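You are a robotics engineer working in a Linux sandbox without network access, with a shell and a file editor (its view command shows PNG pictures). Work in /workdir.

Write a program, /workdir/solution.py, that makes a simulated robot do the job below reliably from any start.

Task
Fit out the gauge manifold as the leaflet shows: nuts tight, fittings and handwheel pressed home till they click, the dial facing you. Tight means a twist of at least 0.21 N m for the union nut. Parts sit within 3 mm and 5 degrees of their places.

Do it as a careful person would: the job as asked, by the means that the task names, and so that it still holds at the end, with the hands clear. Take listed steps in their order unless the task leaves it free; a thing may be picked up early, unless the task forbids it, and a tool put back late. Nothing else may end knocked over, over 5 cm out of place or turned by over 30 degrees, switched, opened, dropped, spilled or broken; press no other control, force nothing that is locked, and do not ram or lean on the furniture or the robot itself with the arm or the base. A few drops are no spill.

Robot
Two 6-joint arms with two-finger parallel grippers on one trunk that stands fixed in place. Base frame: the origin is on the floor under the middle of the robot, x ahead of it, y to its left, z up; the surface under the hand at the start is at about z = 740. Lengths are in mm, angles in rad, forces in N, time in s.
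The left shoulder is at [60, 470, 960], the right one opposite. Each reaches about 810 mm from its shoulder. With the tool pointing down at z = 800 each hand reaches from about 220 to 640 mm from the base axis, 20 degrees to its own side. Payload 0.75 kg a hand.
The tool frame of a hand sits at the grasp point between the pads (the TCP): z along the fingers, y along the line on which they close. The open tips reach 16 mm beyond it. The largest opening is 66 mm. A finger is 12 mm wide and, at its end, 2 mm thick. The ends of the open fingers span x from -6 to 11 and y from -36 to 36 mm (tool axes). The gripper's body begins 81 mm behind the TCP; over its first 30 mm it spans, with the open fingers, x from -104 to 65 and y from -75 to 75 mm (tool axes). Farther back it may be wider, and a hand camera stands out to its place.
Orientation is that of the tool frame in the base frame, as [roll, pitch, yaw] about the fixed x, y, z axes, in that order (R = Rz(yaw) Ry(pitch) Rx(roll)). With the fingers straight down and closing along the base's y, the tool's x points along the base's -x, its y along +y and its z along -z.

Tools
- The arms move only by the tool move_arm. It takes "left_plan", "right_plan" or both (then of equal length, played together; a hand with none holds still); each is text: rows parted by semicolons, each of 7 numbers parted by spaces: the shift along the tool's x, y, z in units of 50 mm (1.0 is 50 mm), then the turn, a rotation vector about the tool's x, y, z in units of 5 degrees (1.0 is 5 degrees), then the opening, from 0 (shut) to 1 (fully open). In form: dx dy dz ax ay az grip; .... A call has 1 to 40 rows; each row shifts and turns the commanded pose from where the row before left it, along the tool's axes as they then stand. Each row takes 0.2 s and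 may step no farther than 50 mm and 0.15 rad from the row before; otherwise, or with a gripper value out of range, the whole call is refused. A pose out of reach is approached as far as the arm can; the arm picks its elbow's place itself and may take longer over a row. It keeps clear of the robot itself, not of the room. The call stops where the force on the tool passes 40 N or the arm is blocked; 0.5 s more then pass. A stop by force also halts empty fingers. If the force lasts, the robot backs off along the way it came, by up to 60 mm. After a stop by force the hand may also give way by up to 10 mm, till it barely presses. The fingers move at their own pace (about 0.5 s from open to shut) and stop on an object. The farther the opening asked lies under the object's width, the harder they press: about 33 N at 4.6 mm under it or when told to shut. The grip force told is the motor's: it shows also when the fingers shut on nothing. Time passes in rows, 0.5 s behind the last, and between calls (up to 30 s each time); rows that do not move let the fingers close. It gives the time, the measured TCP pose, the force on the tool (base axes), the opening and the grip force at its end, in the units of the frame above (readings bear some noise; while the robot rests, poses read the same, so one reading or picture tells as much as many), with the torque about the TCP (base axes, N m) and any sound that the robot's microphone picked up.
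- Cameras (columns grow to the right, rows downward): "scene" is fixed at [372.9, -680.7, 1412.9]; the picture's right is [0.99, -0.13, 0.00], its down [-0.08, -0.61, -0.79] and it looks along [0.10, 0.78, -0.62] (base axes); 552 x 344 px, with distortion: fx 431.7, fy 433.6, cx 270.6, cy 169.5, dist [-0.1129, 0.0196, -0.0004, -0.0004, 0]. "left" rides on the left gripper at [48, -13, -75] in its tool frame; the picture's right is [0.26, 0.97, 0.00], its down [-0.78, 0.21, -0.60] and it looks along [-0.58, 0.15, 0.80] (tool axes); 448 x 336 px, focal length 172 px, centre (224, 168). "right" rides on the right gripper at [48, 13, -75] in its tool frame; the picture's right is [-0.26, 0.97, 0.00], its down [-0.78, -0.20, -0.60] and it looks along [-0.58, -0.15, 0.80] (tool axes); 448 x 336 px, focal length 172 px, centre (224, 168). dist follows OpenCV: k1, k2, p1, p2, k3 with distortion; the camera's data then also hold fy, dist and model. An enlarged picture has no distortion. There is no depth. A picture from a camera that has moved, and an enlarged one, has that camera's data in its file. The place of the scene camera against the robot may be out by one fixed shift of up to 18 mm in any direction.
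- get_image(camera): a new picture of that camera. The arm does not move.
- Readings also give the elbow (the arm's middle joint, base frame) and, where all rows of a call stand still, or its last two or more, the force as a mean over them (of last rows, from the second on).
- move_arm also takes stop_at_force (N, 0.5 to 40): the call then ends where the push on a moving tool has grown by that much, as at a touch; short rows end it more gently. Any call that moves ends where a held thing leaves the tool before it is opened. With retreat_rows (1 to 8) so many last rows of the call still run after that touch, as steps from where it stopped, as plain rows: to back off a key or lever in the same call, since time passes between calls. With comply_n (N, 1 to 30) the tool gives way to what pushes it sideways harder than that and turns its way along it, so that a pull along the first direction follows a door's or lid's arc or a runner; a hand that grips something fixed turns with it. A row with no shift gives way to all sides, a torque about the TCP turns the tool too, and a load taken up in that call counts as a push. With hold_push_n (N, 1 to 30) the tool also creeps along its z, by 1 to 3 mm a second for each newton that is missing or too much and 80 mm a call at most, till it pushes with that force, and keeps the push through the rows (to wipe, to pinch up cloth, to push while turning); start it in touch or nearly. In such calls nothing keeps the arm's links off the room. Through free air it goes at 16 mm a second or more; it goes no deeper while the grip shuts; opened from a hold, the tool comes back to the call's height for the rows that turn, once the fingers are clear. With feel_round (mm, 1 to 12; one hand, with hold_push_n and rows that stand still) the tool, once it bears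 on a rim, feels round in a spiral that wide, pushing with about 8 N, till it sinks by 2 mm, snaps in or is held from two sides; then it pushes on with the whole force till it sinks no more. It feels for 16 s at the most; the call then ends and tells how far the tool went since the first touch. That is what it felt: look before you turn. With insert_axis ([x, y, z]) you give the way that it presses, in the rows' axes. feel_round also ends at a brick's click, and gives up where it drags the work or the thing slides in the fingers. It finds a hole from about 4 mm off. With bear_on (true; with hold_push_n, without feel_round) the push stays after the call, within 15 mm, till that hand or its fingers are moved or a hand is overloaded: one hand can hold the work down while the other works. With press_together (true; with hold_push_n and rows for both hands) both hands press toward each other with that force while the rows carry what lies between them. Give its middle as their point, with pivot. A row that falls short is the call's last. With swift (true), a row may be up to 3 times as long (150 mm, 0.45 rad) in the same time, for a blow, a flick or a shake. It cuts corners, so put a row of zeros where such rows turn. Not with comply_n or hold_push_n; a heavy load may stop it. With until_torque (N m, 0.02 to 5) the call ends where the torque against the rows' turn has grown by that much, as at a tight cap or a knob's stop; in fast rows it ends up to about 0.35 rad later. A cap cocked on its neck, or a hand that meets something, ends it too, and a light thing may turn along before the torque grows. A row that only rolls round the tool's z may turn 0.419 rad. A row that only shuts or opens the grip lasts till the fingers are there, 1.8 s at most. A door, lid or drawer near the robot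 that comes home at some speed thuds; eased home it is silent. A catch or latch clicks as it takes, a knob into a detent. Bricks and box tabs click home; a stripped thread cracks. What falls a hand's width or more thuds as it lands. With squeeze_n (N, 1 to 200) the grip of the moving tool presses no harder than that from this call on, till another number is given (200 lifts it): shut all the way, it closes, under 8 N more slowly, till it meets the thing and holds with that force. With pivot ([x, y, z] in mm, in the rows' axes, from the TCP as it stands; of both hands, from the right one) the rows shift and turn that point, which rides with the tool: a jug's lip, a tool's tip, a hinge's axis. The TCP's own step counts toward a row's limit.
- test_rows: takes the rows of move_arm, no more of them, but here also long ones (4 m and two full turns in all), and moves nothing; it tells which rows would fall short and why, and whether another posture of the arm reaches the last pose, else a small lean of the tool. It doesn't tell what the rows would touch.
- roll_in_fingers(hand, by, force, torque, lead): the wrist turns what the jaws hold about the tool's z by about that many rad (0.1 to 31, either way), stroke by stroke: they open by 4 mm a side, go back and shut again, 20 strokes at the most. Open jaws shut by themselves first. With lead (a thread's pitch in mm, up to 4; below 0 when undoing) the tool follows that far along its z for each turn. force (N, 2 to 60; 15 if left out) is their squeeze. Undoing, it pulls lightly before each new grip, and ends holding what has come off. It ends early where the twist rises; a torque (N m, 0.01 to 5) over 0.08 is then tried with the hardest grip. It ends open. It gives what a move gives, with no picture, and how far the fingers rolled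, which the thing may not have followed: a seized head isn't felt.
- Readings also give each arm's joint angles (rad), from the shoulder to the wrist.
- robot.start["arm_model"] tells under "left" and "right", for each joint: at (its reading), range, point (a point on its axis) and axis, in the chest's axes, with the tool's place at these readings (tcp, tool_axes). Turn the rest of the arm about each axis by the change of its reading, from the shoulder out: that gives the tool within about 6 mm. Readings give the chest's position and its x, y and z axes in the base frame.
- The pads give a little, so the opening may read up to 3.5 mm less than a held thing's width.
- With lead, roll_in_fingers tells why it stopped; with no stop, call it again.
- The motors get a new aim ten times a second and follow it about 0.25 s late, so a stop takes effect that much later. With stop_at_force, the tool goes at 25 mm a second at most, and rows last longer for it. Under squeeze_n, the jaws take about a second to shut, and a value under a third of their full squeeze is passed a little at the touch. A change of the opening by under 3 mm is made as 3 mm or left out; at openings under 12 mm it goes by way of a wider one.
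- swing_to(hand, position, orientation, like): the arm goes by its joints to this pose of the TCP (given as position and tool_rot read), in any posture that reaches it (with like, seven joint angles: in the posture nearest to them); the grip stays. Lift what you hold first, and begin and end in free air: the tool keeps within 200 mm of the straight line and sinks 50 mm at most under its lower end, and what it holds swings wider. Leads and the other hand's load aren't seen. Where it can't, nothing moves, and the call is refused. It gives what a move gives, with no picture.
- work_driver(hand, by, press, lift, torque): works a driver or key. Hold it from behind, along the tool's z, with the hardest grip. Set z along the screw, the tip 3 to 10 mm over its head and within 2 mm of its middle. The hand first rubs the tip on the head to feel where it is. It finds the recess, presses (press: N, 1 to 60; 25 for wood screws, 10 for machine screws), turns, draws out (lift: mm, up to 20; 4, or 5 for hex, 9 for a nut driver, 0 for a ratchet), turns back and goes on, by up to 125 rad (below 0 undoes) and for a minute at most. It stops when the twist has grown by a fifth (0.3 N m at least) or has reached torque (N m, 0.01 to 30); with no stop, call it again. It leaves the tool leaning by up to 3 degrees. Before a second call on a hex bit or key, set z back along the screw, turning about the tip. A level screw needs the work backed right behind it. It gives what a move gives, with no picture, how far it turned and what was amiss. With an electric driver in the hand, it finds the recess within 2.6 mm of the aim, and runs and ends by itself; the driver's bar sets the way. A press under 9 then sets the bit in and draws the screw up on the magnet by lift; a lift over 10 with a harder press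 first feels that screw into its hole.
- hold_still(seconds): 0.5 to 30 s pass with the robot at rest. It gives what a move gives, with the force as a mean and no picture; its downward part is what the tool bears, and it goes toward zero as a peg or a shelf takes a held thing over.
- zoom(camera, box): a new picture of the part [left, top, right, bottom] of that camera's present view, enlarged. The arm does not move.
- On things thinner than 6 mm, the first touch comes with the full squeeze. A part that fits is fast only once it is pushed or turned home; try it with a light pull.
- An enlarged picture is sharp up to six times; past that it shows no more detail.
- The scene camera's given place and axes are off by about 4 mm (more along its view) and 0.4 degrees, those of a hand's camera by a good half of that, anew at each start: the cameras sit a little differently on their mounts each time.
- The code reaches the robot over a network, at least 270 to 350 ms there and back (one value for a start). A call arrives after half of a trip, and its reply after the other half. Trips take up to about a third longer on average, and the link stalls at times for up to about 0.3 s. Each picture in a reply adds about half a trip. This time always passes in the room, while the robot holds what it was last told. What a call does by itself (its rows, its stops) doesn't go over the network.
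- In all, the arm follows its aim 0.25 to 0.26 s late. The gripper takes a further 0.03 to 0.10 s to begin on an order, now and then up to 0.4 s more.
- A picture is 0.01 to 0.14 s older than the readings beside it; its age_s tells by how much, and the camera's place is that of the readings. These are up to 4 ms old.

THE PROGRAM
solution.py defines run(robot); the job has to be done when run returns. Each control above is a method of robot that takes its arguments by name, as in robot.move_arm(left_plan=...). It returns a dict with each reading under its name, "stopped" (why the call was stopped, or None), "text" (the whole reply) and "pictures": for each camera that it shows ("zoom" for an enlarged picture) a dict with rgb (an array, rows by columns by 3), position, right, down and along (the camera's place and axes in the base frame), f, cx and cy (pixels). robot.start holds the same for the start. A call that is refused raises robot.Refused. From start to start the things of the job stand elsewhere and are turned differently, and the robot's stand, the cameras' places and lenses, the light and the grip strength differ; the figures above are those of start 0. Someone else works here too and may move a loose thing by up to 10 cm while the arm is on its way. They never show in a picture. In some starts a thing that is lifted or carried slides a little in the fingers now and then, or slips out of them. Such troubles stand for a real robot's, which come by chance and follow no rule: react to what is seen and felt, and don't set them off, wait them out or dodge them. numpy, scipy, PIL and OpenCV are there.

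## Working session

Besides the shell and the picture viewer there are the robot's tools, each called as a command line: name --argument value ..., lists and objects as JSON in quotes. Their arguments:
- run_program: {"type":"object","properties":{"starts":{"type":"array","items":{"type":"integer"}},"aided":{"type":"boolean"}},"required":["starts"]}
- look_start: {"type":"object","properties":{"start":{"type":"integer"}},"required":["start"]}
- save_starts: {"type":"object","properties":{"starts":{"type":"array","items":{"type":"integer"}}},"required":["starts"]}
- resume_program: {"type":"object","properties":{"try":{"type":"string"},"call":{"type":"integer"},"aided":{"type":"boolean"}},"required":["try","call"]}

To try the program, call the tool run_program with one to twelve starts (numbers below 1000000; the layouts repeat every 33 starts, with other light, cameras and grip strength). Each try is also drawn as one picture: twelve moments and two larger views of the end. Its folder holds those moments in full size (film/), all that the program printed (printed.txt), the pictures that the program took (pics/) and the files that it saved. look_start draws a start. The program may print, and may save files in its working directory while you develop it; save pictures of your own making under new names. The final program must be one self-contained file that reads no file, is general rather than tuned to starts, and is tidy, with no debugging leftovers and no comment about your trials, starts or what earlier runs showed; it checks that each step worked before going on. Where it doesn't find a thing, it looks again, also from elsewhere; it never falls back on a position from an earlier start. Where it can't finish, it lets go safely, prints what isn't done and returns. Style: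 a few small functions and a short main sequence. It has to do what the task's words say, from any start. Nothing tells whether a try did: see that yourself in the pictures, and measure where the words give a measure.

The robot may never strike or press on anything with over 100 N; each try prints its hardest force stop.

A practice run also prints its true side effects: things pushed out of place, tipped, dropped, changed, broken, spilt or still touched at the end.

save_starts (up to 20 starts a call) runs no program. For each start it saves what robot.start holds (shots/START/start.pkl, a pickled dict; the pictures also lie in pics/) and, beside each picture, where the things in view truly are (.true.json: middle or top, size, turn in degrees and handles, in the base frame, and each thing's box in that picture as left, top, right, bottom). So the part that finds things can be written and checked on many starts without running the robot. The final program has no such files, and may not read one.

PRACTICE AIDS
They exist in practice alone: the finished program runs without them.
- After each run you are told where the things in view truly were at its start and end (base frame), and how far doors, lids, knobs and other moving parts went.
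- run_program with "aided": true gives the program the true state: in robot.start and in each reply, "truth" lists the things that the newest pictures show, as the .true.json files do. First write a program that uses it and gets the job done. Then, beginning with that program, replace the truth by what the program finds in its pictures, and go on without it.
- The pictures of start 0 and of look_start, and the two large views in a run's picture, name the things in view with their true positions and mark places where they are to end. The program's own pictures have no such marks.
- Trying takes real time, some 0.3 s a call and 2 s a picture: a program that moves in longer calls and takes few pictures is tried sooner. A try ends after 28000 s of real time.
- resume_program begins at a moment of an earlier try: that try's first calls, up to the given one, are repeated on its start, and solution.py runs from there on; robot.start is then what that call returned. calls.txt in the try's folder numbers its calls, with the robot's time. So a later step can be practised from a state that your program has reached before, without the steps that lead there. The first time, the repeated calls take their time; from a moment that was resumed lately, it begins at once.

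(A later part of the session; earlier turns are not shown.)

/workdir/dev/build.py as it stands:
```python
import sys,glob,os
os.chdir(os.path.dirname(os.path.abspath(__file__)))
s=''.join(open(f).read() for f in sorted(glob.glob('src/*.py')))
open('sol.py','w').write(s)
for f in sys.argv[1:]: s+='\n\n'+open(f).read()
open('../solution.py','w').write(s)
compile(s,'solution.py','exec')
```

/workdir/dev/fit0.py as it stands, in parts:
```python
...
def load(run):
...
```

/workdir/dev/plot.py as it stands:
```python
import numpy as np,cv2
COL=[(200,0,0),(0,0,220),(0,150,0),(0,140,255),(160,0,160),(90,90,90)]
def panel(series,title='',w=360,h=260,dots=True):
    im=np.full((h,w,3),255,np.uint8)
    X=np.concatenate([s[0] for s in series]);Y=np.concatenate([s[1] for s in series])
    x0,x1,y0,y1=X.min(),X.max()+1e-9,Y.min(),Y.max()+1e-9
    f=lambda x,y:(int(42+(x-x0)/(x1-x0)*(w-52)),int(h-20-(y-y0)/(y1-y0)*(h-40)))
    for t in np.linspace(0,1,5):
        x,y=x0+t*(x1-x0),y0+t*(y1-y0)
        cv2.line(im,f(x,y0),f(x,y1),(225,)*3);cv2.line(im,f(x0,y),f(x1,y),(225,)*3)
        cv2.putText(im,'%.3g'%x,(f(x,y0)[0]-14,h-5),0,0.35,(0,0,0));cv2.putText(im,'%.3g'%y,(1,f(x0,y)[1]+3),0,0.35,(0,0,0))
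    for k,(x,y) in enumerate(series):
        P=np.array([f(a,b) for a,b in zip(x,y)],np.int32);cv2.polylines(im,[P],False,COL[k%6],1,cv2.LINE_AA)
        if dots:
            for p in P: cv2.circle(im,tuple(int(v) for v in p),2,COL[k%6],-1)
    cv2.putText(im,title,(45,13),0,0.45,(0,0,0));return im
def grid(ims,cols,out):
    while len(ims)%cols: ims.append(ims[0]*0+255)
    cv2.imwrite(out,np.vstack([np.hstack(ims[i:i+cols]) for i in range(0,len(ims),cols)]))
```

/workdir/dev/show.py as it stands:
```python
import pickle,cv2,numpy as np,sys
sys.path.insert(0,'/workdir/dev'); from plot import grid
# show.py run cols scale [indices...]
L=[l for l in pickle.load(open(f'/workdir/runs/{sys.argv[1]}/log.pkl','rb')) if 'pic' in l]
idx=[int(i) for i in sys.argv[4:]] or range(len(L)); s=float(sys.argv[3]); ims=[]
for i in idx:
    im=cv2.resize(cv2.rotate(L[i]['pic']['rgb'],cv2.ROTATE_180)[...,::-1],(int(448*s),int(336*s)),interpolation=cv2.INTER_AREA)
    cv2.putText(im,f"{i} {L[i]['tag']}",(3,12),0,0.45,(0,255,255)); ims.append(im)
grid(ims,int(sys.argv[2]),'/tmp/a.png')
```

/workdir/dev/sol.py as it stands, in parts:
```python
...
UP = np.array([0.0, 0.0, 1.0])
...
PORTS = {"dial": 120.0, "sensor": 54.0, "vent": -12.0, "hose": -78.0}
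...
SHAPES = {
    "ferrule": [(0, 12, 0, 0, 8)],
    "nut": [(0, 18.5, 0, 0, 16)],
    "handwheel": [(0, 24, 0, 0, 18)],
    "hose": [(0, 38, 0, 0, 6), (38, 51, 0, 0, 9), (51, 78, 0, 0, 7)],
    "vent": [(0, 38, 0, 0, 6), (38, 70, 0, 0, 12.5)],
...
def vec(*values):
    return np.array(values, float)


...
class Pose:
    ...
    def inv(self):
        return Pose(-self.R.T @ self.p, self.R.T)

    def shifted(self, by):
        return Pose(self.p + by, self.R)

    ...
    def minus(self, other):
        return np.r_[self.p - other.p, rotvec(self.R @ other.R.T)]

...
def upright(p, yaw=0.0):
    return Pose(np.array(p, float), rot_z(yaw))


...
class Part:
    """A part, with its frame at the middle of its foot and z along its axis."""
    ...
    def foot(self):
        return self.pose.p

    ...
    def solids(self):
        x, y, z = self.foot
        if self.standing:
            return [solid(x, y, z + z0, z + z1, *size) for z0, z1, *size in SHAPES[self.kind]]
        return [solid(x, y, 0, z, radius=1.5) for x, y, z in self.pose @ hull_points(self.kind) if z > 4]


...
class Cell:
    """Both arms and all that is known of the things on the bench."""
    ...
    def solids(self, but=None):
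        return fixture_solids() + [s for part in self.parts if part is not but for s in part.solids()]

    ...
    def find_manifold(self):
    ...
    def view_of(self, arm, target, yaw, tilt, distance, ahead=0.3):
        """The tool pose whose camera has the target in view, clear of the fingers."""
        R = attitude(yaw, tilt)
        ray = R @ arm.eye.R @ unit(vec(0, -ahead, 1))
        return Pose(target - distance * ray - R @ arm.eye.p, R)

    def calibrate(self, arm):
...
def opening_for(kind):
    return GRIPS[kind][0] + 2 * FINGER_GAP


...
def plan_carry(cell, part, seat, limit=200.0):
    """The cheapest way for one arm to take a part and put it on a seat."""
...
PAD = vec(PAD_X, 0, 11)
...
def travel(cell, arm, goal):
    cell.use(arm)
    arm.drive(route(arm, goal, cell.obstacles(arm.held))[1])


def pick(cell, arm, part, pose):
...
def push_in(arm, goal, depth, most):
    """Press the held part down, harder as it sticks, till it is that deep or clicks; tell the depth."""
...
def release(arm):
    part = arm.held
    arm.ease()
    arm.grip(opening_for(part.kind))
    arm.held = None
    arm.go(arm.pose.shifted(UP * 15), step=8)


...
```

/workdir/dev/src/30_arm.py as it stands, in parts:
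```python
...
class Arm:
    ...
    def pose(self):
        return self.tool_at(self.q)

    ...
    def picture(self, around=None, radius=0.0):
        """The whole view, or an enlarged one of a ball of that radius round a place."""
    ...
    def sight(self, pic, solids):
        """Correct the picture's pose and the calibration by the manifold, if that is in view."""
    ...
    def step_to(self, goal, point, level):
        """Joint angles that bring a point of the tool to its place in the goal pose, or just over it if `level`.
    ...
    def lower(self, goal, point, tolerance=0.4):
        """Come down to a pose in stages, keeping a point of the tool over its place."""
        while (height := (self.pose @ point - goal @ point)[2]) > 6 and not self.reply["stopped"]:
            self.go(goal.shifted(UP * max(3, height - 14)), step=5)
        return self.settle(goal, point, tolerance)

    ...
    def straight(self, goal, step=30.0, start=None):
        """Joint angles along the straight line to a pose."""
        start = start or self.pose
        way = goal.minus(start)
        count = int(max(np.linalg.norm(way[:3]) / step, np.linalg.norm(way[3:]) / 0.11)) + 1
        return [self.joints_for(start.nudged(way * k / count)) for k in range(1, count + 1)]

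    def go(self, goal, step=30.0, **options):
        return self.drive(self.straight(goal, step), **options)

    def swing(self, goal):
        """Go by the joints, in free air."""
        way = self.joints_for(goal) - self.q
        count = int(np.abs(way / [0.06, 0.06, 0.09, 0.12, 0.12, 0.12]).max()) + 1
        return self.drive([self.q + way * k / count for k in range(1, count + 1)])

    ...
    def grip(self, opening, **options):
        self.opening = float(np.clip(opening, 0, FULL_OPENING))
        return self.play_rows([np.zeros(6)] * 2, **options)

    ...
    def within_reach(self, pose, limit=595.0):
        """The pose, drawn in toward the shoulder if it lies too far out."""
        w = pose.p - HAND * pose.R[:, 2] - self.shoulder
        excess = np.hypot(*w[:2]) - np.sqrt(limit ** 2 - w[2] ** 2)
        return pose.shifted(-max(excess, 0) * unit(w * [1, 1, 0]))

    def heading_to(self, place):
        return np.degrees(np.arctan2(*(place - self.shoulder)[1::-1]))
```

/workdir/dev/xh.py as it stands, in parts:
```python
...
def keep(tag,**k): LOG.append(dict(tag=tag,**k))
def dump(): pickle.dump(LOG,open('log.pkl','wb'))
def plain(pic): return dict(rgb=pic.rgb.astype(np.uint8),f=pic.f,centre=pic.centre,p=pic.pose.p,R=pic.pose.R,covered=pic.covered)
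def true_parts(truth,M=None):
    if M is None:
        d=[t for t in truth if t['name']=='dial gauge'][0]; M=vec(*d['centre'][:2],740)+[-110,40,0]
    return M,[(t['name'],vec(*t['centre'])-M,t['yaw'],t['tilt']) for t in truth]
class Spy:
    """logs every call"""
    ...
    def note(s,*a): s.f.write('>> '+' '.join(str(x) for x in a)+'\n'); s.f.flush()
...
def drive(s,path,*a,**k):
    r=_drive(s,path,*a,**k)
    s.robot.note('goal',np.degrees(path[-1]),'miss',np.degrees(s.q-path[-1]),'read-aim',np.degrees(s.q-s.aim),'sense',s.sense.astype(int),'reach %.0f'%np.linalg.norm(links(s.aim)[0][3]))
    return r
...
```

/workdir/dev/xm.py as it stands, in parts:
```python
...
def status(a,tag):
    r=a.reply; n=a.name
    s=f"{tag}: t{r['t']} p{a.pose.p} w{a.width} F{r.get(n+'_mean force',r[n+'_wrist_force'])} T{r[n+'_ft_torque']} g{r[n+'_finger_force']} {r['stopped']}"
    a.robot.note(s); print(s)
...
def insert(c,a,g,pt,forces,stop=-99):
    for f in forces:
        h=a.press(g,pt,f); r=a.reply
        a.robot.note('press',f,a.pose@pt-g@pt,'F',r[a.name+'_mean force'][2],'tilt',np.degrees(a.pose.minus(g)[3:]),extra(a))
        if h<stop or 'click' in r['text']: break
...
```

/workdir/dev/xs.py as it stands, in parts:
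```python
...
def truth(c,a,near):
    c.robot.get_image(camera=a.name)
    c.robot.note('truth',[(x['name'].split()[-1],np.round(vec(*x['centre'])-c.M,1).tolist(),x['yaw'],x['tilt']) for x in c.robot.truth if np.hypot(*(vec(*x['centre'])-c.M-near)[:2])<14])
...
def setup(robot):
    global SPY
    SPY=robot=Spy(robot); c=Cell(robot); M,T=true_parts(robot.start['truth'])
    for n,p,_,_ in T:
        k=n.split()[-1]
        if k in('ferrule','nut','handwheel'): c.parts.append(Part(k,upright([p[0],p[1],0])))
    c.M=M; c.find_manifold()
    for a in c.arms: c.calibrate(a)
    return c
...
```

View /tmp/a.png

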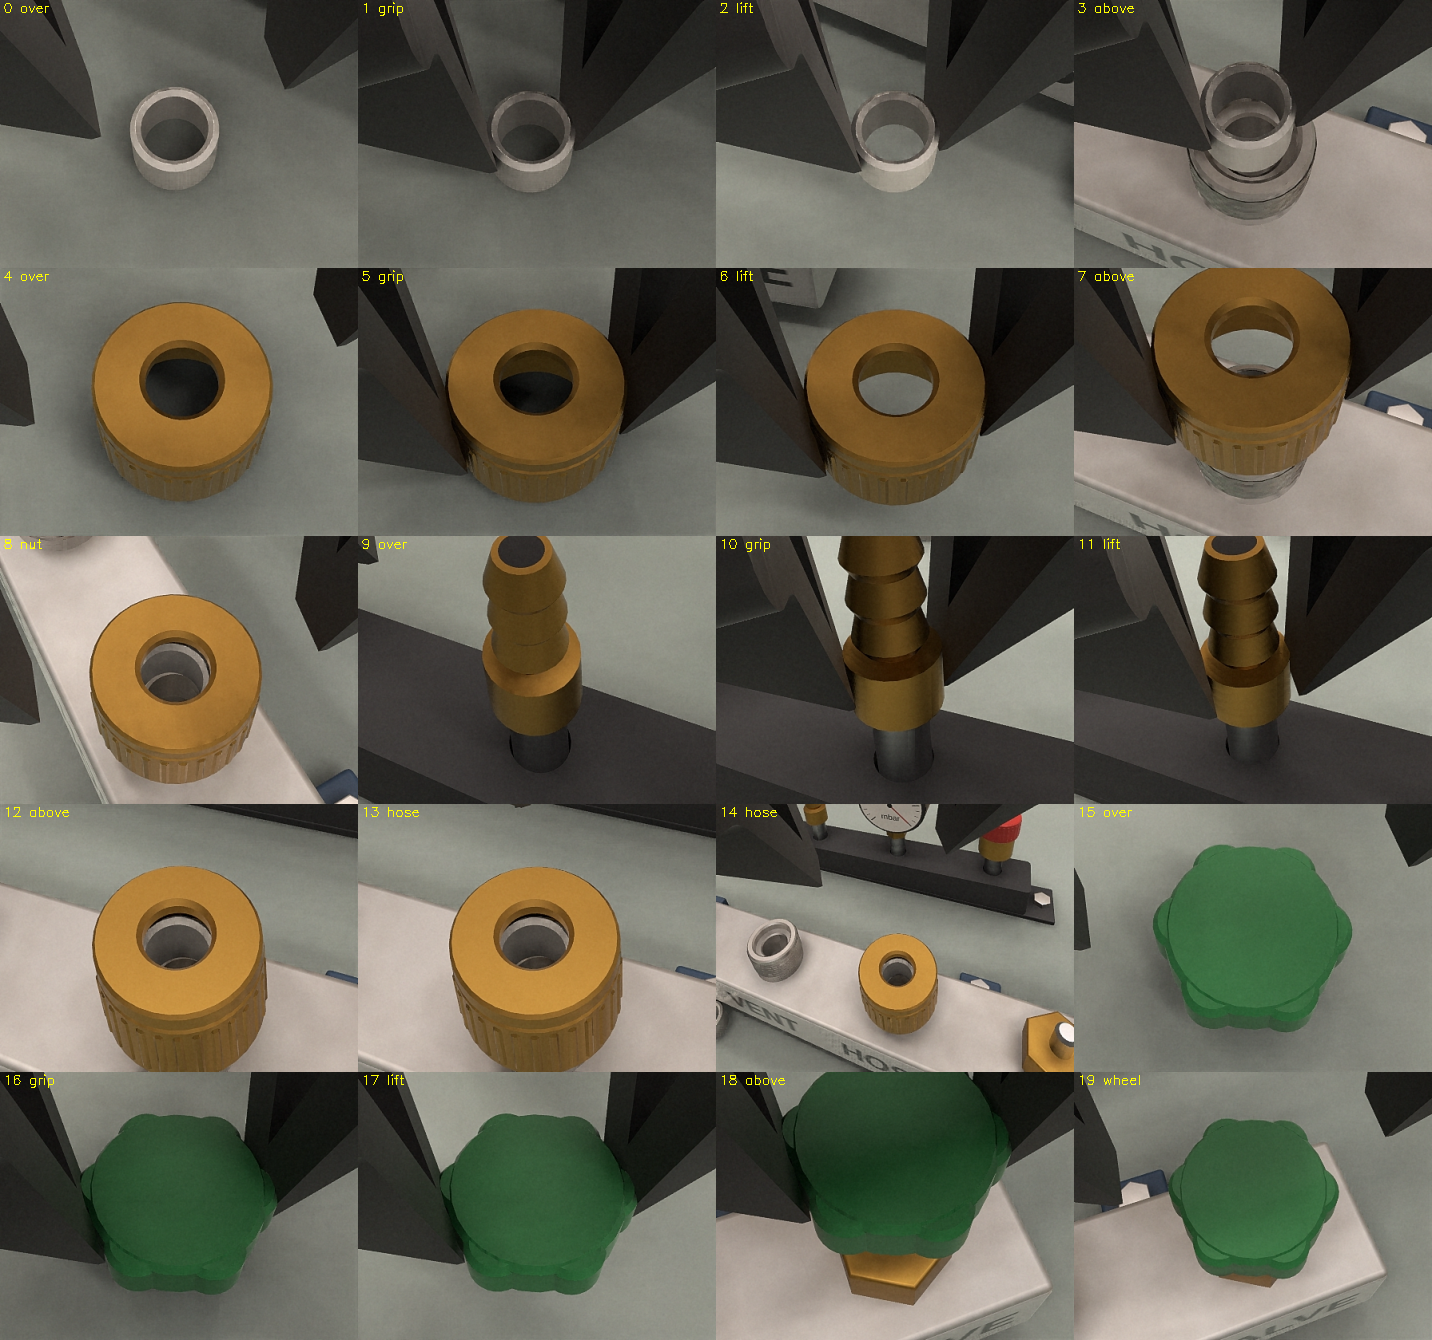

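```bash
cd /workdir/dev; cat > e9.py <<'E'
def snap(c,a,tag,around=None,radius=0,**k):
    p=a.picture(around,radius)
    keep(tag,pic=plain(p),tool=(a.pose.p,a.pose.R),arm=a.name,w=a.width,truth=[(x['name'],vec(*x['centre'])-c.M,x['yaw'],x['tilt']) for x in c.robot.truth],**k); return p
def run(robot):
    global SPY
    SPY=robot=Spy(robot); c=Cell(robot); M,T=true_parts(robot.start['truth'])
    for n,p,_,_ in T:
        k=n.split()[-1]
        if k in('ferrule','nut','handwheel'): c.parts.append(Part(k,upright([p[0],p[1],0])))
    c.M=M; c.find_manifold(); keep('scene',pic=plain(c.scene),M=M)
    for a in c.arms:
        c.calibrate(a)
        for x,y in((-110,190),(130,170),(140,10),(-110,0)):
            t=vec(x,y*a.side-25,0); v=c.view_of(a,t,a.heading_to(t),10,290); v=v.shifted(UP*max(0,170-v.p[2])); a.swing(a.within_reach(v,575))
            p=snap(c,a,'survey'); f=a.sight(p,c.solids()); snap(c,a,'tile',t,130)
    for kind in('hose','vent','dial','sensor'):
        part=[p for p in c.parts if p.kind==kind][0]; y=PORTS[kind]
        k=plan_carry(c,part,upright([0,y,38])); a=k.arm
        if not a: continue
        hold=part.pose.inv()@k.pick; a.opening=opening_for(kind)
        travel(c,a,k.pick.shifted(UP*(part.foot[2]+SHAPES[kind][-1][1]+8-(k.pick@PAD)[2]).clip(15,30)))
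        a.sight(a.picture(),c.solids()); snap(c,a,'over '+kind,part.foot+UP*55,50,kind=kind)
        for variant in('steps','smooth','light','lightsmooth'):
            a.lower(k.pick,PAD,0.8); a.grip(0,squeeze_n=7 if 'light' in variant else 200)
            a.grasp=a.pose.inv()@part.pose; start=a.pose; pt=a.grasp.p
            robot.note('VARIANT',kind,variant,a.width,a.reply[a.name+'_finger_force'])
            def rep(h): robot.note('rise',h,a.pose@pt-start@pt,np.degrees(a.pose.minus(start)[3:]))
            if variant=='steps': snap(c,a,'grip '+kind,part.foot+UP*45,45,kind=kind,grasp=(a.grasp.p,a.grasp.R))
            if 'smooth' in variant:
                a.drive(a.straight(start.shifted(UP*15),3),push=-1); rep(15)
            else:
                for h in(3,6,9,12,15): a.drive([a.step_to(start.shifted(UP*h),pt,False)],push=-1); rep(h)
            snap(c,a,variant+' '+kind,(a.pose@a.grasp)@(UP*40),45,kind=kind,grasp=(a.grasp.p,a.grasp.R))
            if variant!='lightsmooth':
                a.drive(a.straight(start,3),push=0); rep(0); a.grip(opening_for(kind)); a.go(k.pick.shifted(UP*8),step=4)
        a.drive(a.straight(start.shifted(UP*32),3),push=-1); rep(32); a.grip(0,squeeze_n=200); a.held=part
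        snap(c,a,'out '+kind,(a.pose@a.grasp)@(UP*35),45,kind=kind,grasp=(a.grasp.p,a.grasp.R))
        g=Pose(vec(0,y,58)-k.place.R@a.grasp.p,k.place.R); travel(c,a,g.shifted(UP*15)); a.sight(a.picture(),c.solids(part))
        snap(c,a,'above '+kind,(a.pose@a.grasp)@(UP*30),45,kind=kind,grasp=(a.grasp.p,a.grasp.R))
        a.lower(g,a.grasp.p,0.5); snap(c,a,'near '+kind,(a.pose@a.grasp)@(UP*20),35,kind=kind,grasp=(a.grasp.p,a.grasp.R))
        push_in(a,g,19,3); release(a); part.pose=upright([0,y,38]); snap(c,a,'in '+kind,vec(0,y,90),55,kind=kind)
    dump()
E
python3 build.py xh.py xs.py e9.py
```

```text
(no output)
```

run_program --starts '[0,3,7]' --aided true

```text
start 0: the program ran to its end; ended at 533 s after 358 calls; force stops 0; side effects: none; picture: runs/027_start0/film.png
truly, at the start (base frame, mm): sealing ferrule middle [389.0, 46.0, 746.0], turned 141.0 degrees; sealing ferrule middle [405.0, 8.0, 746.0], turned 50.0 degrees; sealing ferrule middle [622.0, 145.0, 746.0], turned -171.0 degrees; sealing ferrule middle [528.0, 208.0, 746.0], turned -154.0 degrees; union nut middle [318.0, -62.0, 749.0], turned 62.0 degrees; dial gauge middle [570.0, -40.0, 792.0], turned -90.0 degrees; union nut middle [572.0, -219.0, 749.0], turned 45.0 degrees; vacuum sensor middle [570.0, 100.0, 792.0], turned -90.0 degrees; union nut middle [497.0, -20.0, 749.0], turned 105.0 degrees; vent fitting middle [570.0, -110.0, 779.0], turned -90.0 degrees; union nut middle [267.0, 81.0, 749.0], turned -156.0 degrees; hose nozzle middle [570.0, 30.0, 783.0], turned -90.0 degrees; valve handwheel middle [296.0, -142.0, 752.0], turned 15.0 degrees
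truly, at the end (base frame, mm): sealing ferrule middle [389.0, 46.0, 746.0], turned 141.0 degrees; sealing ferrule middle [405.0, 8.0, 746.0], turned 50.0 degrees; sealing ferrule middle [622.0, 145.0, 746.0], turned -171.0 degrees; sealing ferrule middle [528.0, 208.0, 746.0], turned -154.0 degrees; union nut middle [318.0, -62.0, 749.0], turned 62.0 degrees; dial gauge middle [460.0, 120.0, 828.0], turned -89.0 degrees; union nut middle [572.0, -219.0, 749.0], turned 45.0 degrees; vacuum sensor middle [460.0, 54.0, 827.0], turned -112.0 degrees; union nut middle [497.0, -20.0, 749.0], turned 105.0 degrees; vent fitting middle [460.0, -12.0, 814.0], turned -85.0 degrees; union nut middle [267.0, 81.0, 749.0], turned -156.0 degrees; hose nozzle middle [400.0, -63.0, 749.0], turned -90.0 degrees; valve handwheel middle [296.0, -142.0, 752.0], turned 15.0 degrees; leaflet middle [793.0, -79.0, 873.0], turned -84.0 degrees; wear plate middle [560.0, -635.0, 752.0], turned -90.0 degrees

start 3: the program ran to its end; ended at 531 s after 368 calls; force stops 0; side effects: none; picture: runs/027_start3/film.png
truly, at the start (base frame, mm): sealing ferrule middle [684.0, 176.0, 746.0], turned 106.0 degrees; sealing ferrule middle [430.0, 65.0, 746.0], turned -63.0 degrees; sealing ferrule middle [419.0, 270.0, 746.0], turned 54.0 degrees; sealing ferrule middle [507.0, 151.0, 746.0], turned -103.0 degrees; union nut middle [370.0, 253.0, 749.0], turned 161.0 degrees; dial gauge middle [570.0, 60.0, 792.0], turned -90.0 degrees; union nut middle [299.0, -138.0, 749.0], turned 124.0 degrees; vacuum sensor middle [570.0, 200.0, 792.0], turned -90.0 degrees; union nut middle [304.0, 179.0, 749.0], turned 26.0 degrees; vent fitting middle [570.0, -10.0, 779.0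], turned -90.0 degrees; union nut middle [517.0, -101.0, 749.0], turned 12.0 degrees; hose nozzle middle [570.0, 130.0, 783.0], turned -90.0 degrees; valve handwheel middle [325.0, -20.0, 752.0], turned -97.0 degrees
truly, at the end (base frame, mm): sealing ferrule middle [684.0, 176.0, 746.0], turned 106.0 degrees; sealing ferrule middle [430.0, 65.0, 746.0], turned -63.0 degrees; sealing ferrule middle [419.0, 270.0, 746.0], turned 54.0 degrees; sealing ferrule middle [507.0, 151.0, 746.0], turned -103.0 degrees; union nut middle [370.0, 253.0, 749.0], turned 161.0 degrees; dial gauge middle [460.0, 220.0, 828.0], turned -89.0 degrees; union nut middle [299.0, -138.0, 749.0], turned 124.0 degrees; vacuum sensor middle [460.0, 154.0, 827.0], turned -109.0 degrees; union nut middle [304.0, 179.0, 749.0], turned 26.0 degrees; vent fitting middle [460.0, 88.0, 814.0], turned -85.0 degrees; valve handwheel middle [325.0, -20.0, 752.0], turned -97.0 degrees; leaflet middle [827.0, 69.0, 873.0], turned -86.0 degrees; wear plate middle [560.0, -535.0, 752.0], turned -90.0 degrees

start 7: the program ran to its end; ended at 508 s after 351 calls; force stops 0; side effects: none; picture: runs/027_start7/film.png
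truly, at the start (base frame, mm): sealing ferrule middle [415.0, 280.0, 746.0], turned 79.0 degrees; sealing ferrule middle [525.0, 254.0, 746.0], turned 103.0 degrees; sealing ferrule middle [371.0, 125.0, 746.0], turned -33.0 degrees; sealing ferrule middle [293.0, 232.0, 746.0], turned 140.0 degrees; union nut middle [406.0, 66.0, 749.0], turned 64.0 degrees; dial gauge middle [570.0, 60.0, 792.0], turned -90.0 degrees; union nut middle [515.0, -121.0, 749.0], turned 36.0 degrees; vacuum sensor middle [570.0, 200.0, 792.0], turned -90.0 degrees; union nut middle [412.0, -143.0, 749.0], turned -173.0 degrees; vent fitting middle [570.0, -10.0, 779.0], turned -90.0 degrees; union nut middle [366.0, 202.0, 749.0], turned -115.0 degrees; hose nozzle middle [570.0, 130.0, 783.0], turned -90.0 degrees; valve handwheel middle [292.0, -171.0, 752.0], turned 96.0 degrees
truly, at the end (base frame, mm): sealing ferrule middle [415.0, 280.0, 746.0], turned 79.0 degrees; sealing ferrule middle [525.0, 254.0, 746.0], turned 103.0 degrees; sealing ferrule middle [370.0, 122.0, 746.0], turned -34.0 degrees; sealing ferrule middle [293.0, 232.0, 746.0], turned 140.0 degrees; union nut middle [406.0, 66.0, 749.0], turned 64.0 degrees; dial gauge middle [393.0, 173.0, 758.0], turned -114.0 degrees; vacuum sensor middle [460.0, 154.0, 827.0], turned -121.0 degrees; union nut middle [412.0, -143.0, 749.0], turned -173.0 degrees; vent fitting middle [460.0, 88.0, 814.0], turned -74.0 degrees; union nut middle [366.0, 202.0, 749.0], turned -115.0 degrees; hose nozzle middle [460.0, 22.0, 818.0], turned -102.0 degrees; valve handwheel middle [292.0, -171.0, 752.0], turned 96.0 degrees; leaflet middle [779.0, 80.0, 873.0], turned -91.0 degrees; wear plate middle [560.0, -535.0, 752.0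], turned -90.0 degrees
```

```bash
cd /workdir/runs; for r in 027_*; do echo $r; grep -E '^>> (VARIANT|rise)' $r/spy.txt | sed 's/  */ /g; s/^>> //' | awk '/VARIANT/{printf "\n%s %s %s %s:", $2,$3,$4,$5; next} {gsub(/\[ /,"["); printf " %s:%s,%s,%s", $2,$3,$4,$5}'; echo; done
```

```text
027_start0

hose steps 16.6 33.0: 3:[0.15,-0.03,0.38] 6:[0.32,-0.17,1.27] 9:[0.27,0.11,3.32] 12:[-0.9,1.5,4.69] 15:[-0.67,1.22,10.28] 0:[-0.65,0.49,0.11]
hose smooth 16.6 33.5: 15:[0.44,-0.36,10.44] 0:[0.8,-0.16,2.89]
hose light 17.2 8.4: 3:[-1.29,1.45,0.34] 6:[-1.36,0.84,2.01] 9:[-1.4,0.83,6.01] 12:[-1.08,0.77,9.19] 15:[-0.72,0.54,13.54] 0:[-1.22,1.22,0.4
hose lightsmooth 17.2 6.2: 15:[-2.02,0.95,8.36] 32:[-2.01,1.76,24.31]
vent steps 23.7 32.7: 3:[-0.07,0.5,0.99] 6:[-0.01,0.3,2.57] 9:[-0.97,-0.78,4.39] 12:[-0.73,-0.56,7.81] 15:[-1.7,-1.1,9.79] 0:[-0.72,-0.28,-0.16]
vent smooth 23.7 32.8: 15:[-0.95,-0.93,12.26] 0:[-1.37,-0.71,0.33]
vent light 24.2 7.7: 3:[-0.83,-0.35,0.23] 6:[-0.55,-0.01,3.51] 9:[0.17,-0.48,6.55] 12:[-0.62,-1.06,9.32] 15:[-0.63,-0.92,12.62] 0:[-0.73,-0.93,0.06]
vent lightsmooth 23.9 6.2: 15:[-1.04,-1.03,11.68] 32:[-2.47,-1.6,29.
dial steps 47.6 33.3: 3:[0.08,0.04,1.27] 6:[-0.54,-0.16,2.95] 9:[-0.95,-0.39,3.52] 12:[-1.13,-0.38,6.99] 15:[-1.17,0.13,11.3 0:[-0.25,0.18,-0.18]
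dial smooth 47.6 33.0: 15:[-0.23,0.14,11.61] 0:[0.24,0.27,0.62]
dial light 48.1 8.3: 3:[-0.17,-0.21,0.18] 6:[0.34,0.2,2.37] 9:[0.21,0.3,5.66] 12:[0.03,0.1,8.54] 15:[0.35,-0.25,12.3 0:[2.16,0.2,1.19]
dial lightsmooth 48.5 8.1: 15:[-1.32,-0.35,11.04] 32:[-1.65,-0.36,28.5
sensor steps 28.8 32.8: 3:[-0.05,0.23,3.23] 6:[-0.81,0.8,0.33] 9:[-0.83,0.28,3.19] 12:[0.18,0.24,7.43] 15:[0.31,0.55,9.3 0:[0.64,-0.2,0.06]
sensor smooth 28.8 33.4: 15:[-1.07,0.52,9.57] 0:[0.09,-0.18,0.3
sensor light 29.2 8.5: 3:[-0.52,0.45,0.41] 6:[-1.48,1.05,0.32] 9:[-1.17,0.9,5.39] 12:[-2.05,1.65,6.05] 15:[-0.93,0.25,10.89] 0:[0.28,-0.53,1.18]
sensor lightsmooth 29.4 6.9: 15:[0.33,-1.54,13.83] 32:[-0.45,0.61,27.89]
027_start3

hose steps 16.7 32.8: 3:[-0.54,0.33,0.26] 6:[-0.52,0.34,0.34] 9:[-0.76,0.16,1.79] 12:[0.02,0.69,6.51] 15:[-1.19,0.53,7.3 0:[-1.9,0.41,-0.17]
hose smooth 16.7 33.1: 15:[0.71,-0.19,13.11] 0:[0.11,0.88,-0.48]
hose light 17.4 7.8: 3:[1.12,-0.28,3.83] 6:[1.36,-0.28,7.73] 9:[1.62,-0.77,10.72] 12:[0.37,-0.11,11.33] 15:[1.35,-1.07,15.93] 0:[-1.46,0.67,0.46]
hose lightsmooth 17.4 5.8: 15:[0.07,-0.51,14.9 32:[0.22,-0.21,30.41]
vent steps 23.8 32.8: 3:[-0.35,-0.07,-0.12] 6:[-1.07,0.79,0.17] 9:[-0.96,0.33,1.02] 12:[-0.96,0.18,3.95] 15:[-1.36,-0.3,4.35] 0:[0.71,1.03,-0.61]
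vent smooth 23.7 33.4: 15:[0.22,0.44,11.6 0:[-0.26,-0.07,1.51]
vent light 23.9 8.1: 3:[0.13,-1.06,0.35] 6:[0.11,-0.3,2.21] 9:[0.52,0.46,6.87] 12:[-0.25,-0.02,8.19] 15:[-0.3,-0.1,11.26] 0:[0.26,0.47,1.51]
vent lightsmooth 23.9 9.3: 15:[-0.87,-1.1,9.19] 32:[-2.73,-1.99,23.9
dial steps 47.5 33.3: 3:[-0.92,0.65,0.21] 6:[-0.9,0.38,0.55] 9:[-1.71,0.4,0.75] 12:[-1.02,0.01,6.73] 15:[-1.72,0.54,6.43] 0:[-2.21,0.72,0.04]
dial smooth 47.3 33.0: 15:[-3.22,0.33,8.87] 0:[-0.56,-0.27,0.21]
dial light 48.3 5.5: 3:[0.01,-0.07,0.11] 6:[-0.74,0.37,1.21] 9:[-0.67,0.04,6.04] 12:[0.26,-0.83,11.34] 15:[-0.98,0.19,10.94] 0:[-1.43,0.18,0.24]
dial lightsmooth 48.3 8.3: 15:[-0.36,0.5,11.47] 32:[0.07,0.14,28.01]
sensor steps 28.6 33.5: 3:[-0.34,0.15,0.2 6:[-0.76,0.1,2.5 9:[-0.96,0.09,6.38] 12:[-1.27,0.34,8.5 15:[-0.55,-0.05,13.66] 0:[-0.21,0.07,0.34]
sensor smooth 28.6 32.7: 15:[-0.3,-0.56,11.84] 0:[-0.05,-0.1,0.31]
sensor light 29.3 7.9: 3:[0.08,0.24,1.79] 6:[0.15,0.18,2.06] 9:[0.45,0.06,6.18] 12:[-0.94,0.05,7.73] 15:[-2.06,0.69,9.36] 0:[-0.43,0.35,-0.11]
sensor lightsmooth 29.3 8.3: 15:[-0.93,0.53,12.26] 32:[-1.13,0.68,28.34]
027_start7

hose steps 16.7 33.0: 3:[0.31,-0.72,1.27] 6:[0.2,-0.49,3.61] 9:[0.72,-0.51,6.22] 12:[0.63,-0.47,9.46] 15:[0.04,-0.09,12.4 0:[-0.54,0.32,-0.18]
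hose smooth 16.7 32.8: 15:[-1.78,1.12,11.26] 0:[-1.91,-0.17,-0.32]
hose light 17.3 7.2: 3:[-1.29,0.62,0.06] 6:[-1.75,0.9,2.26] 9:[-1.57,0.76,6.36] 12:[-2.41,1.47,7.95] 15:[-1.33,0.17,12.61] 0:[-0.87,0.07,0.7
hose lightsmooth 17.3 7.9: 15:[-1.53,1.04,9.5 32:[-0.99,1.94,26.43]
vent steps 23.8 33.3: 3:[-0.46,0.3,0.43] 6:[-0.54,0.78,1.51] 9:[0.08,0.15,3.33] 12:[0.24,0.45,7.38] 15:[-0.16,0.07,9.44] 0:[-0.74,-0.22,-0.41]
vent smooth 23.5 33.3: 15:[-0.11,1.09,12.83] 0:[-0.73,0.06,-0.43]
vent light 24.3 9.3: 3:[0.04,-0.24,1.45] 6:[0.25,0.84,4.57] 9:[0.16,0.55,7.55] 12:[0.75,0.89,12.06] 15:[0.18,0.37,13.35] 0:[-1.36,-1.,-0.11]
vent lightsmooth 24.0 6.3: 15:[-0.72,-0.56,12.17] 32:[-1.74,-0.63,28.86]
dial steps 47.5 32.7: 3:[-0.09,-0.2,0.17] 6:[-0.12,-0.3,1.6 9:[0.14,-0.44,5.94] 12:[-0.42,0.11,6.56] 15:[-1.68,0.12,7.08] 0:[0.7,-0.37,-0.07]
dial smooth 47.5 33.0: 15:[-2.39,0.08,8.86] 0:[-2.82,-0.16,-0.35]
dial light 48.1 7.8: 3:[-0.43,0.53,0.66] 6:[0.59,0.,3.13] 9:[0.21,0.59,6.02] 12:[-0.94,0.5,8.78] 15:[-0.24,-0.5,13.87] 0:[-2.24,0.25,0.2
dial lightsmooth 48.1 8.0: 15:[-2.16,1.48,8.66] 32:[-0.54,1.3,31.6
sensor steps 28.9 32.7: 3:[-0.09,-0.66,3.1 6:[0.2,-0.23,4.57] 9:[-0.93,0.27,5.76] 12:[-0.76,0.11,8.91] 15:[-0.83,0.2,10.06] 0:[0.21,-0.54,1.03]
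sensor smooth 28.9 32.6: 15:[-0.78,0.57,11.99] 0:[-1.07,1.02,0.14]
sensor light 29.4 8.3: 3:[0.2,-0.45,1.98] 6:[-0.97,0.38,2.06] 9:[-1.26,0.34,5.67] 12:[-1.6,1.09,7.77] 15:[-1.97,1.27,11.66] 0:[-1.63,-0.07,-0.07]
sensor lightsmooth 29.4 5.6: 15:[-0.16,0.17,13.04] 32:[-0.42,0.64,30.75]
```

```bash
cd /workdir/dev
python3 - <<'E'
import pickle
L=[l for l in pickle.load(open('/workdir/runs/027_start0/log.pkl','rb')) if 'pic' in l]
print([(i,l['tag']) for i,l in enumerate(L)])
E
python3 show.py 027_start0 5 0.68 17 18 23 24 25 27 28 33 34 35 37 38 43 44 45 47 48 53 54 55
```

```text
[(0, 'scene'), (1, 'survey'), (2, 'tile'), (3, 'survey'), (4, 'tile'), (5, 'survey'), (6, 'tile'), (7, 'survey'), (8, 'tile'), (9, 'survey'), (10, 'tile'), (11, 'survey'), (12, 'tile'), (13, 'survey'), (14, 'tile'), (15, 'survey'), (16, 'tile'), (17, 'over hose'), (18, 'grip hose'), (19, 'steps hose'), (20, 'smooth hose'), (21, 'light hose'), (22, 'lightsmooth hose'), (23, 'out hose'), (24, 'above hose'), (25, 'near hose'), (26, 'in hose'), (27, 'over vent'), (28, 'grip vent'), (29, 'steps vent'), (30, 'smooth vent'), (31, 'light vent'), (32, 'lightsmooth vent'), (33, 'out vent'), (34, 'above vent'), (35, 'near vent'), (36, 'in vent'), (37, 'over dial'), (38, 'grip dial'), (39, 'steps dial'), (40, 'smooth dial'), (41, 'light dial'), (42, 'lightsmooth dial'), (43, 'out dial'), (44, 'above dial'), (45, 'near dial'), (46, 'in dial'), (47, 'over sensor'), (48, 'grip sensor'), (49, 'steps sensor'), (50, 'smooth sensor'), (51, 'light sensor'), (52, 'lightsmooth sensor'), (53, 'out sensor'), (54, 'above sensor'), (55, 'near sensor'), (56, 'in sensor')]
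```

View /tmp/a.png

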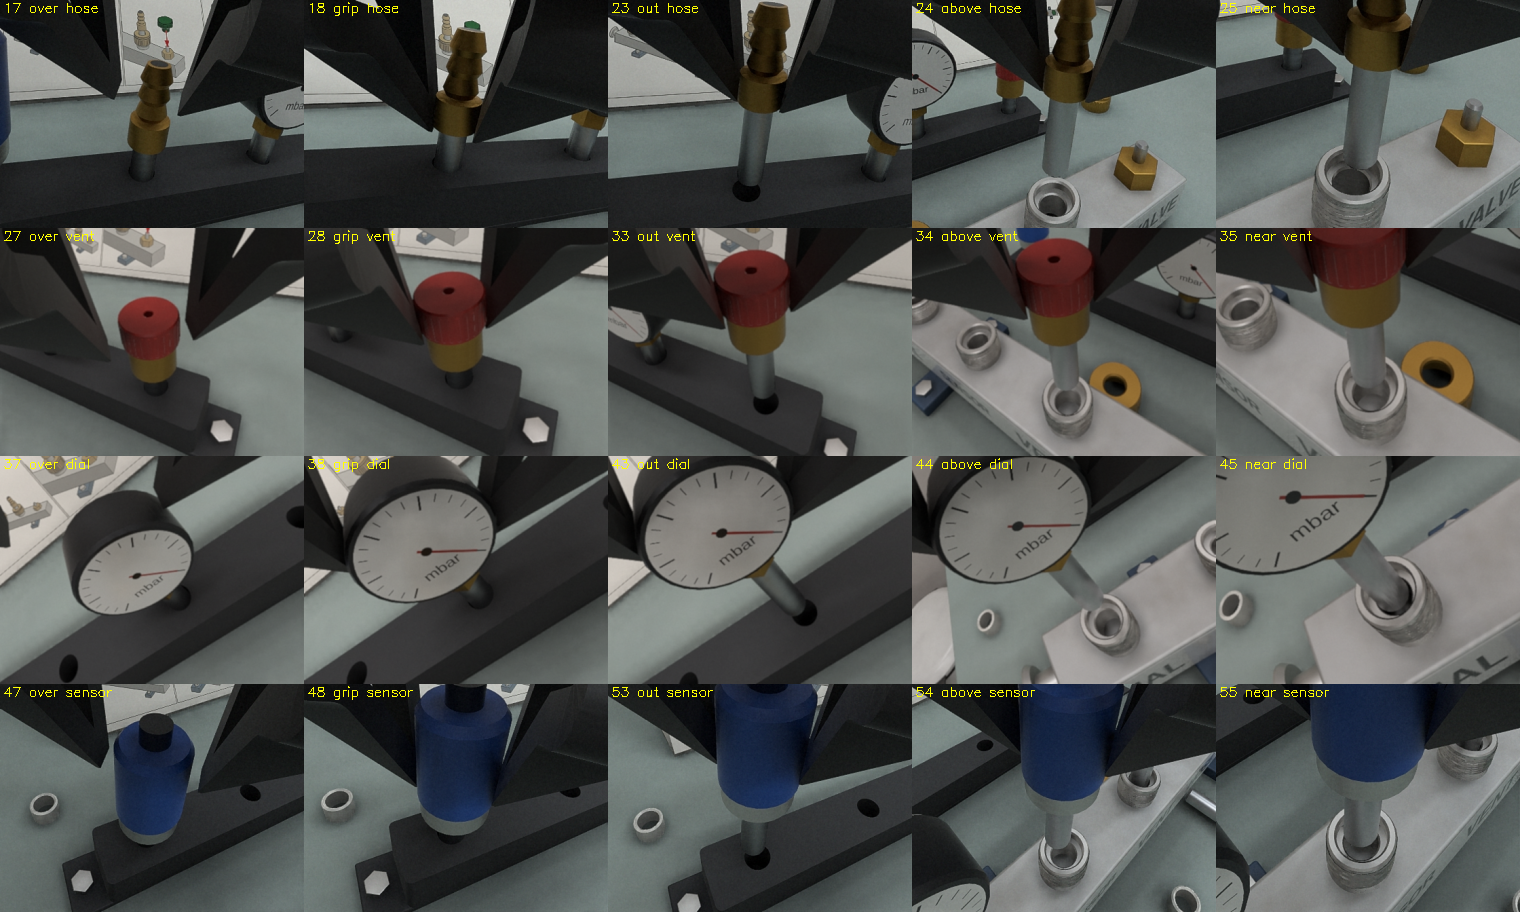

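```bash
cd /workdir/dev; python3 show.py 027_start3 4 0.85 1 2 3 4 5 6 7 8 11 12 13 14; python3 - <<'E'
import cv2,numpy as np,sys
sys.path.insert(0,'.'); from plot import grid
ims=[cv2.imread(f'/workdir/shots/{n}/pics/000_scene.png')[120:344,130:430] for n in range(20)]
grid(ims,5,'/tmp/b.png')
E
```

```text
(no output)
```

View /tmp/a.png

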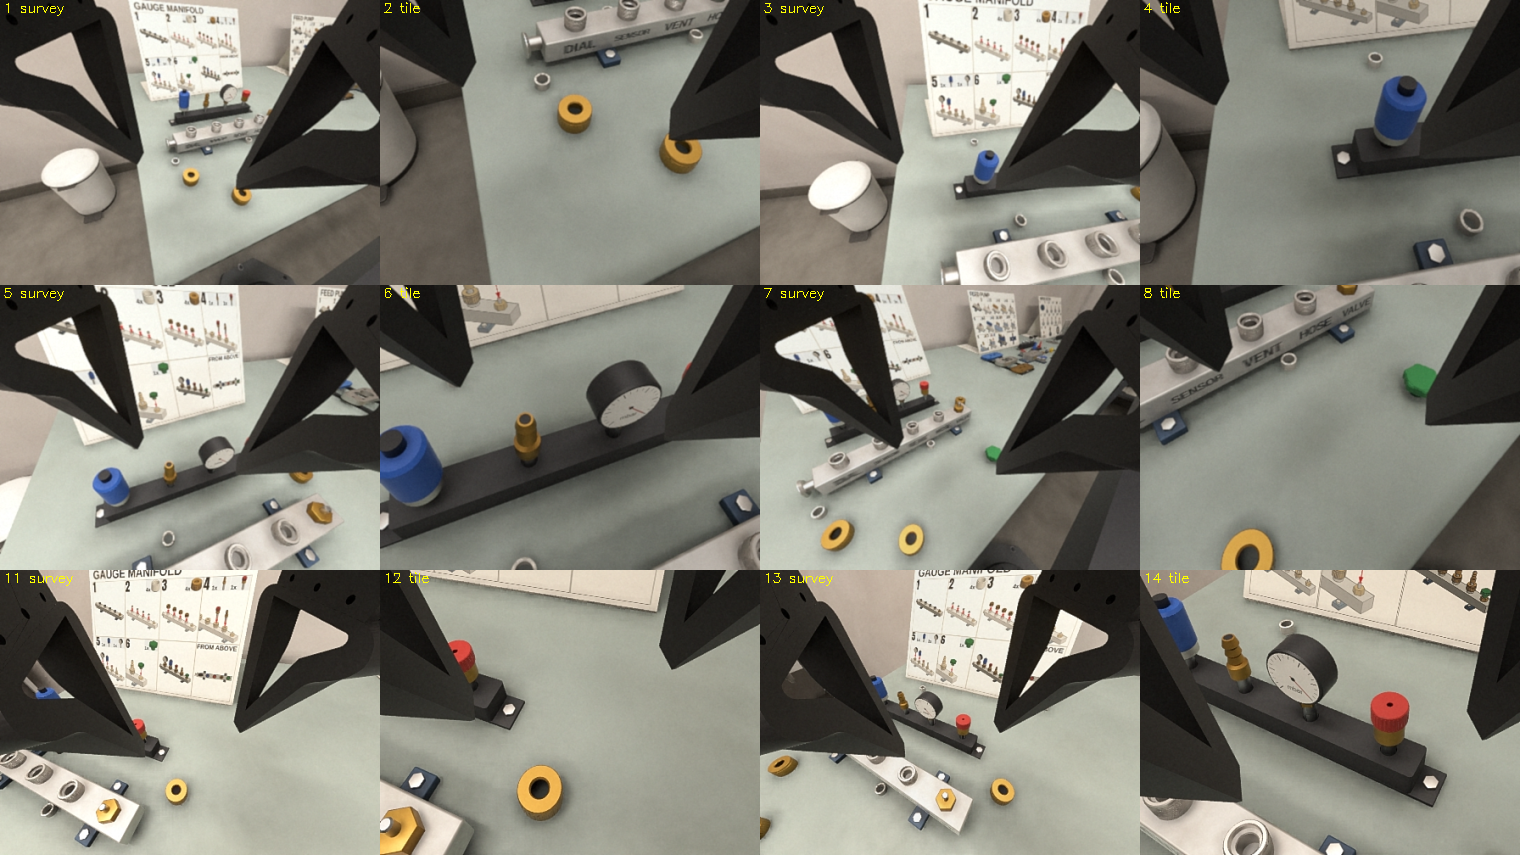

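View /tmp/b.png

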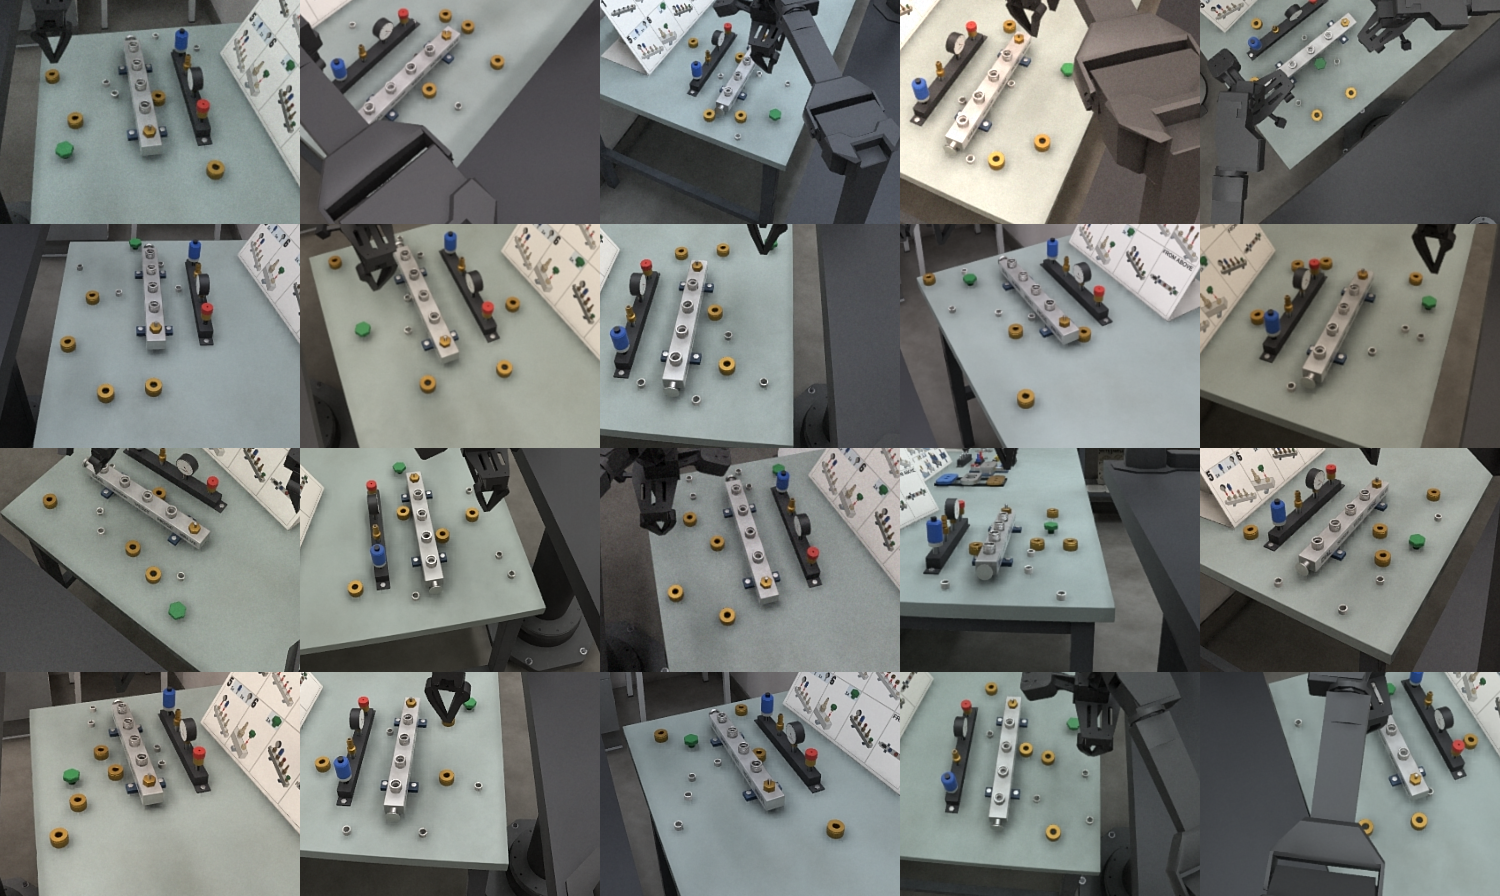

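```bash
cd /workdir/dev; python3 - <<'E'
import pickle,cv2,numpy as np,sys
from plot import grid
ims=[]
for r,idx in(('027_start3',[18,25,28,35,38,48]),('027_start7',[18,23,33,43,53,47])):
    L=[l for l in pickle.load(open(f'/workdir/runs/{r}/log.pkl','rb')) if 'pic' in l]
    for i in idx:
        im=cv2.rotate(L[i]['pic']['rgb'],cv2.ROTATE_180)[...,::-1][:,90:360]
        im=(255*(im/255.)**0.65).astype(np.uint8)
        ims.append(cv2.resize(im,None,fx=1.0,fy=1.0))
grid(ims,6,'/tmp/a.png')
E
```

```text
(no output)
```

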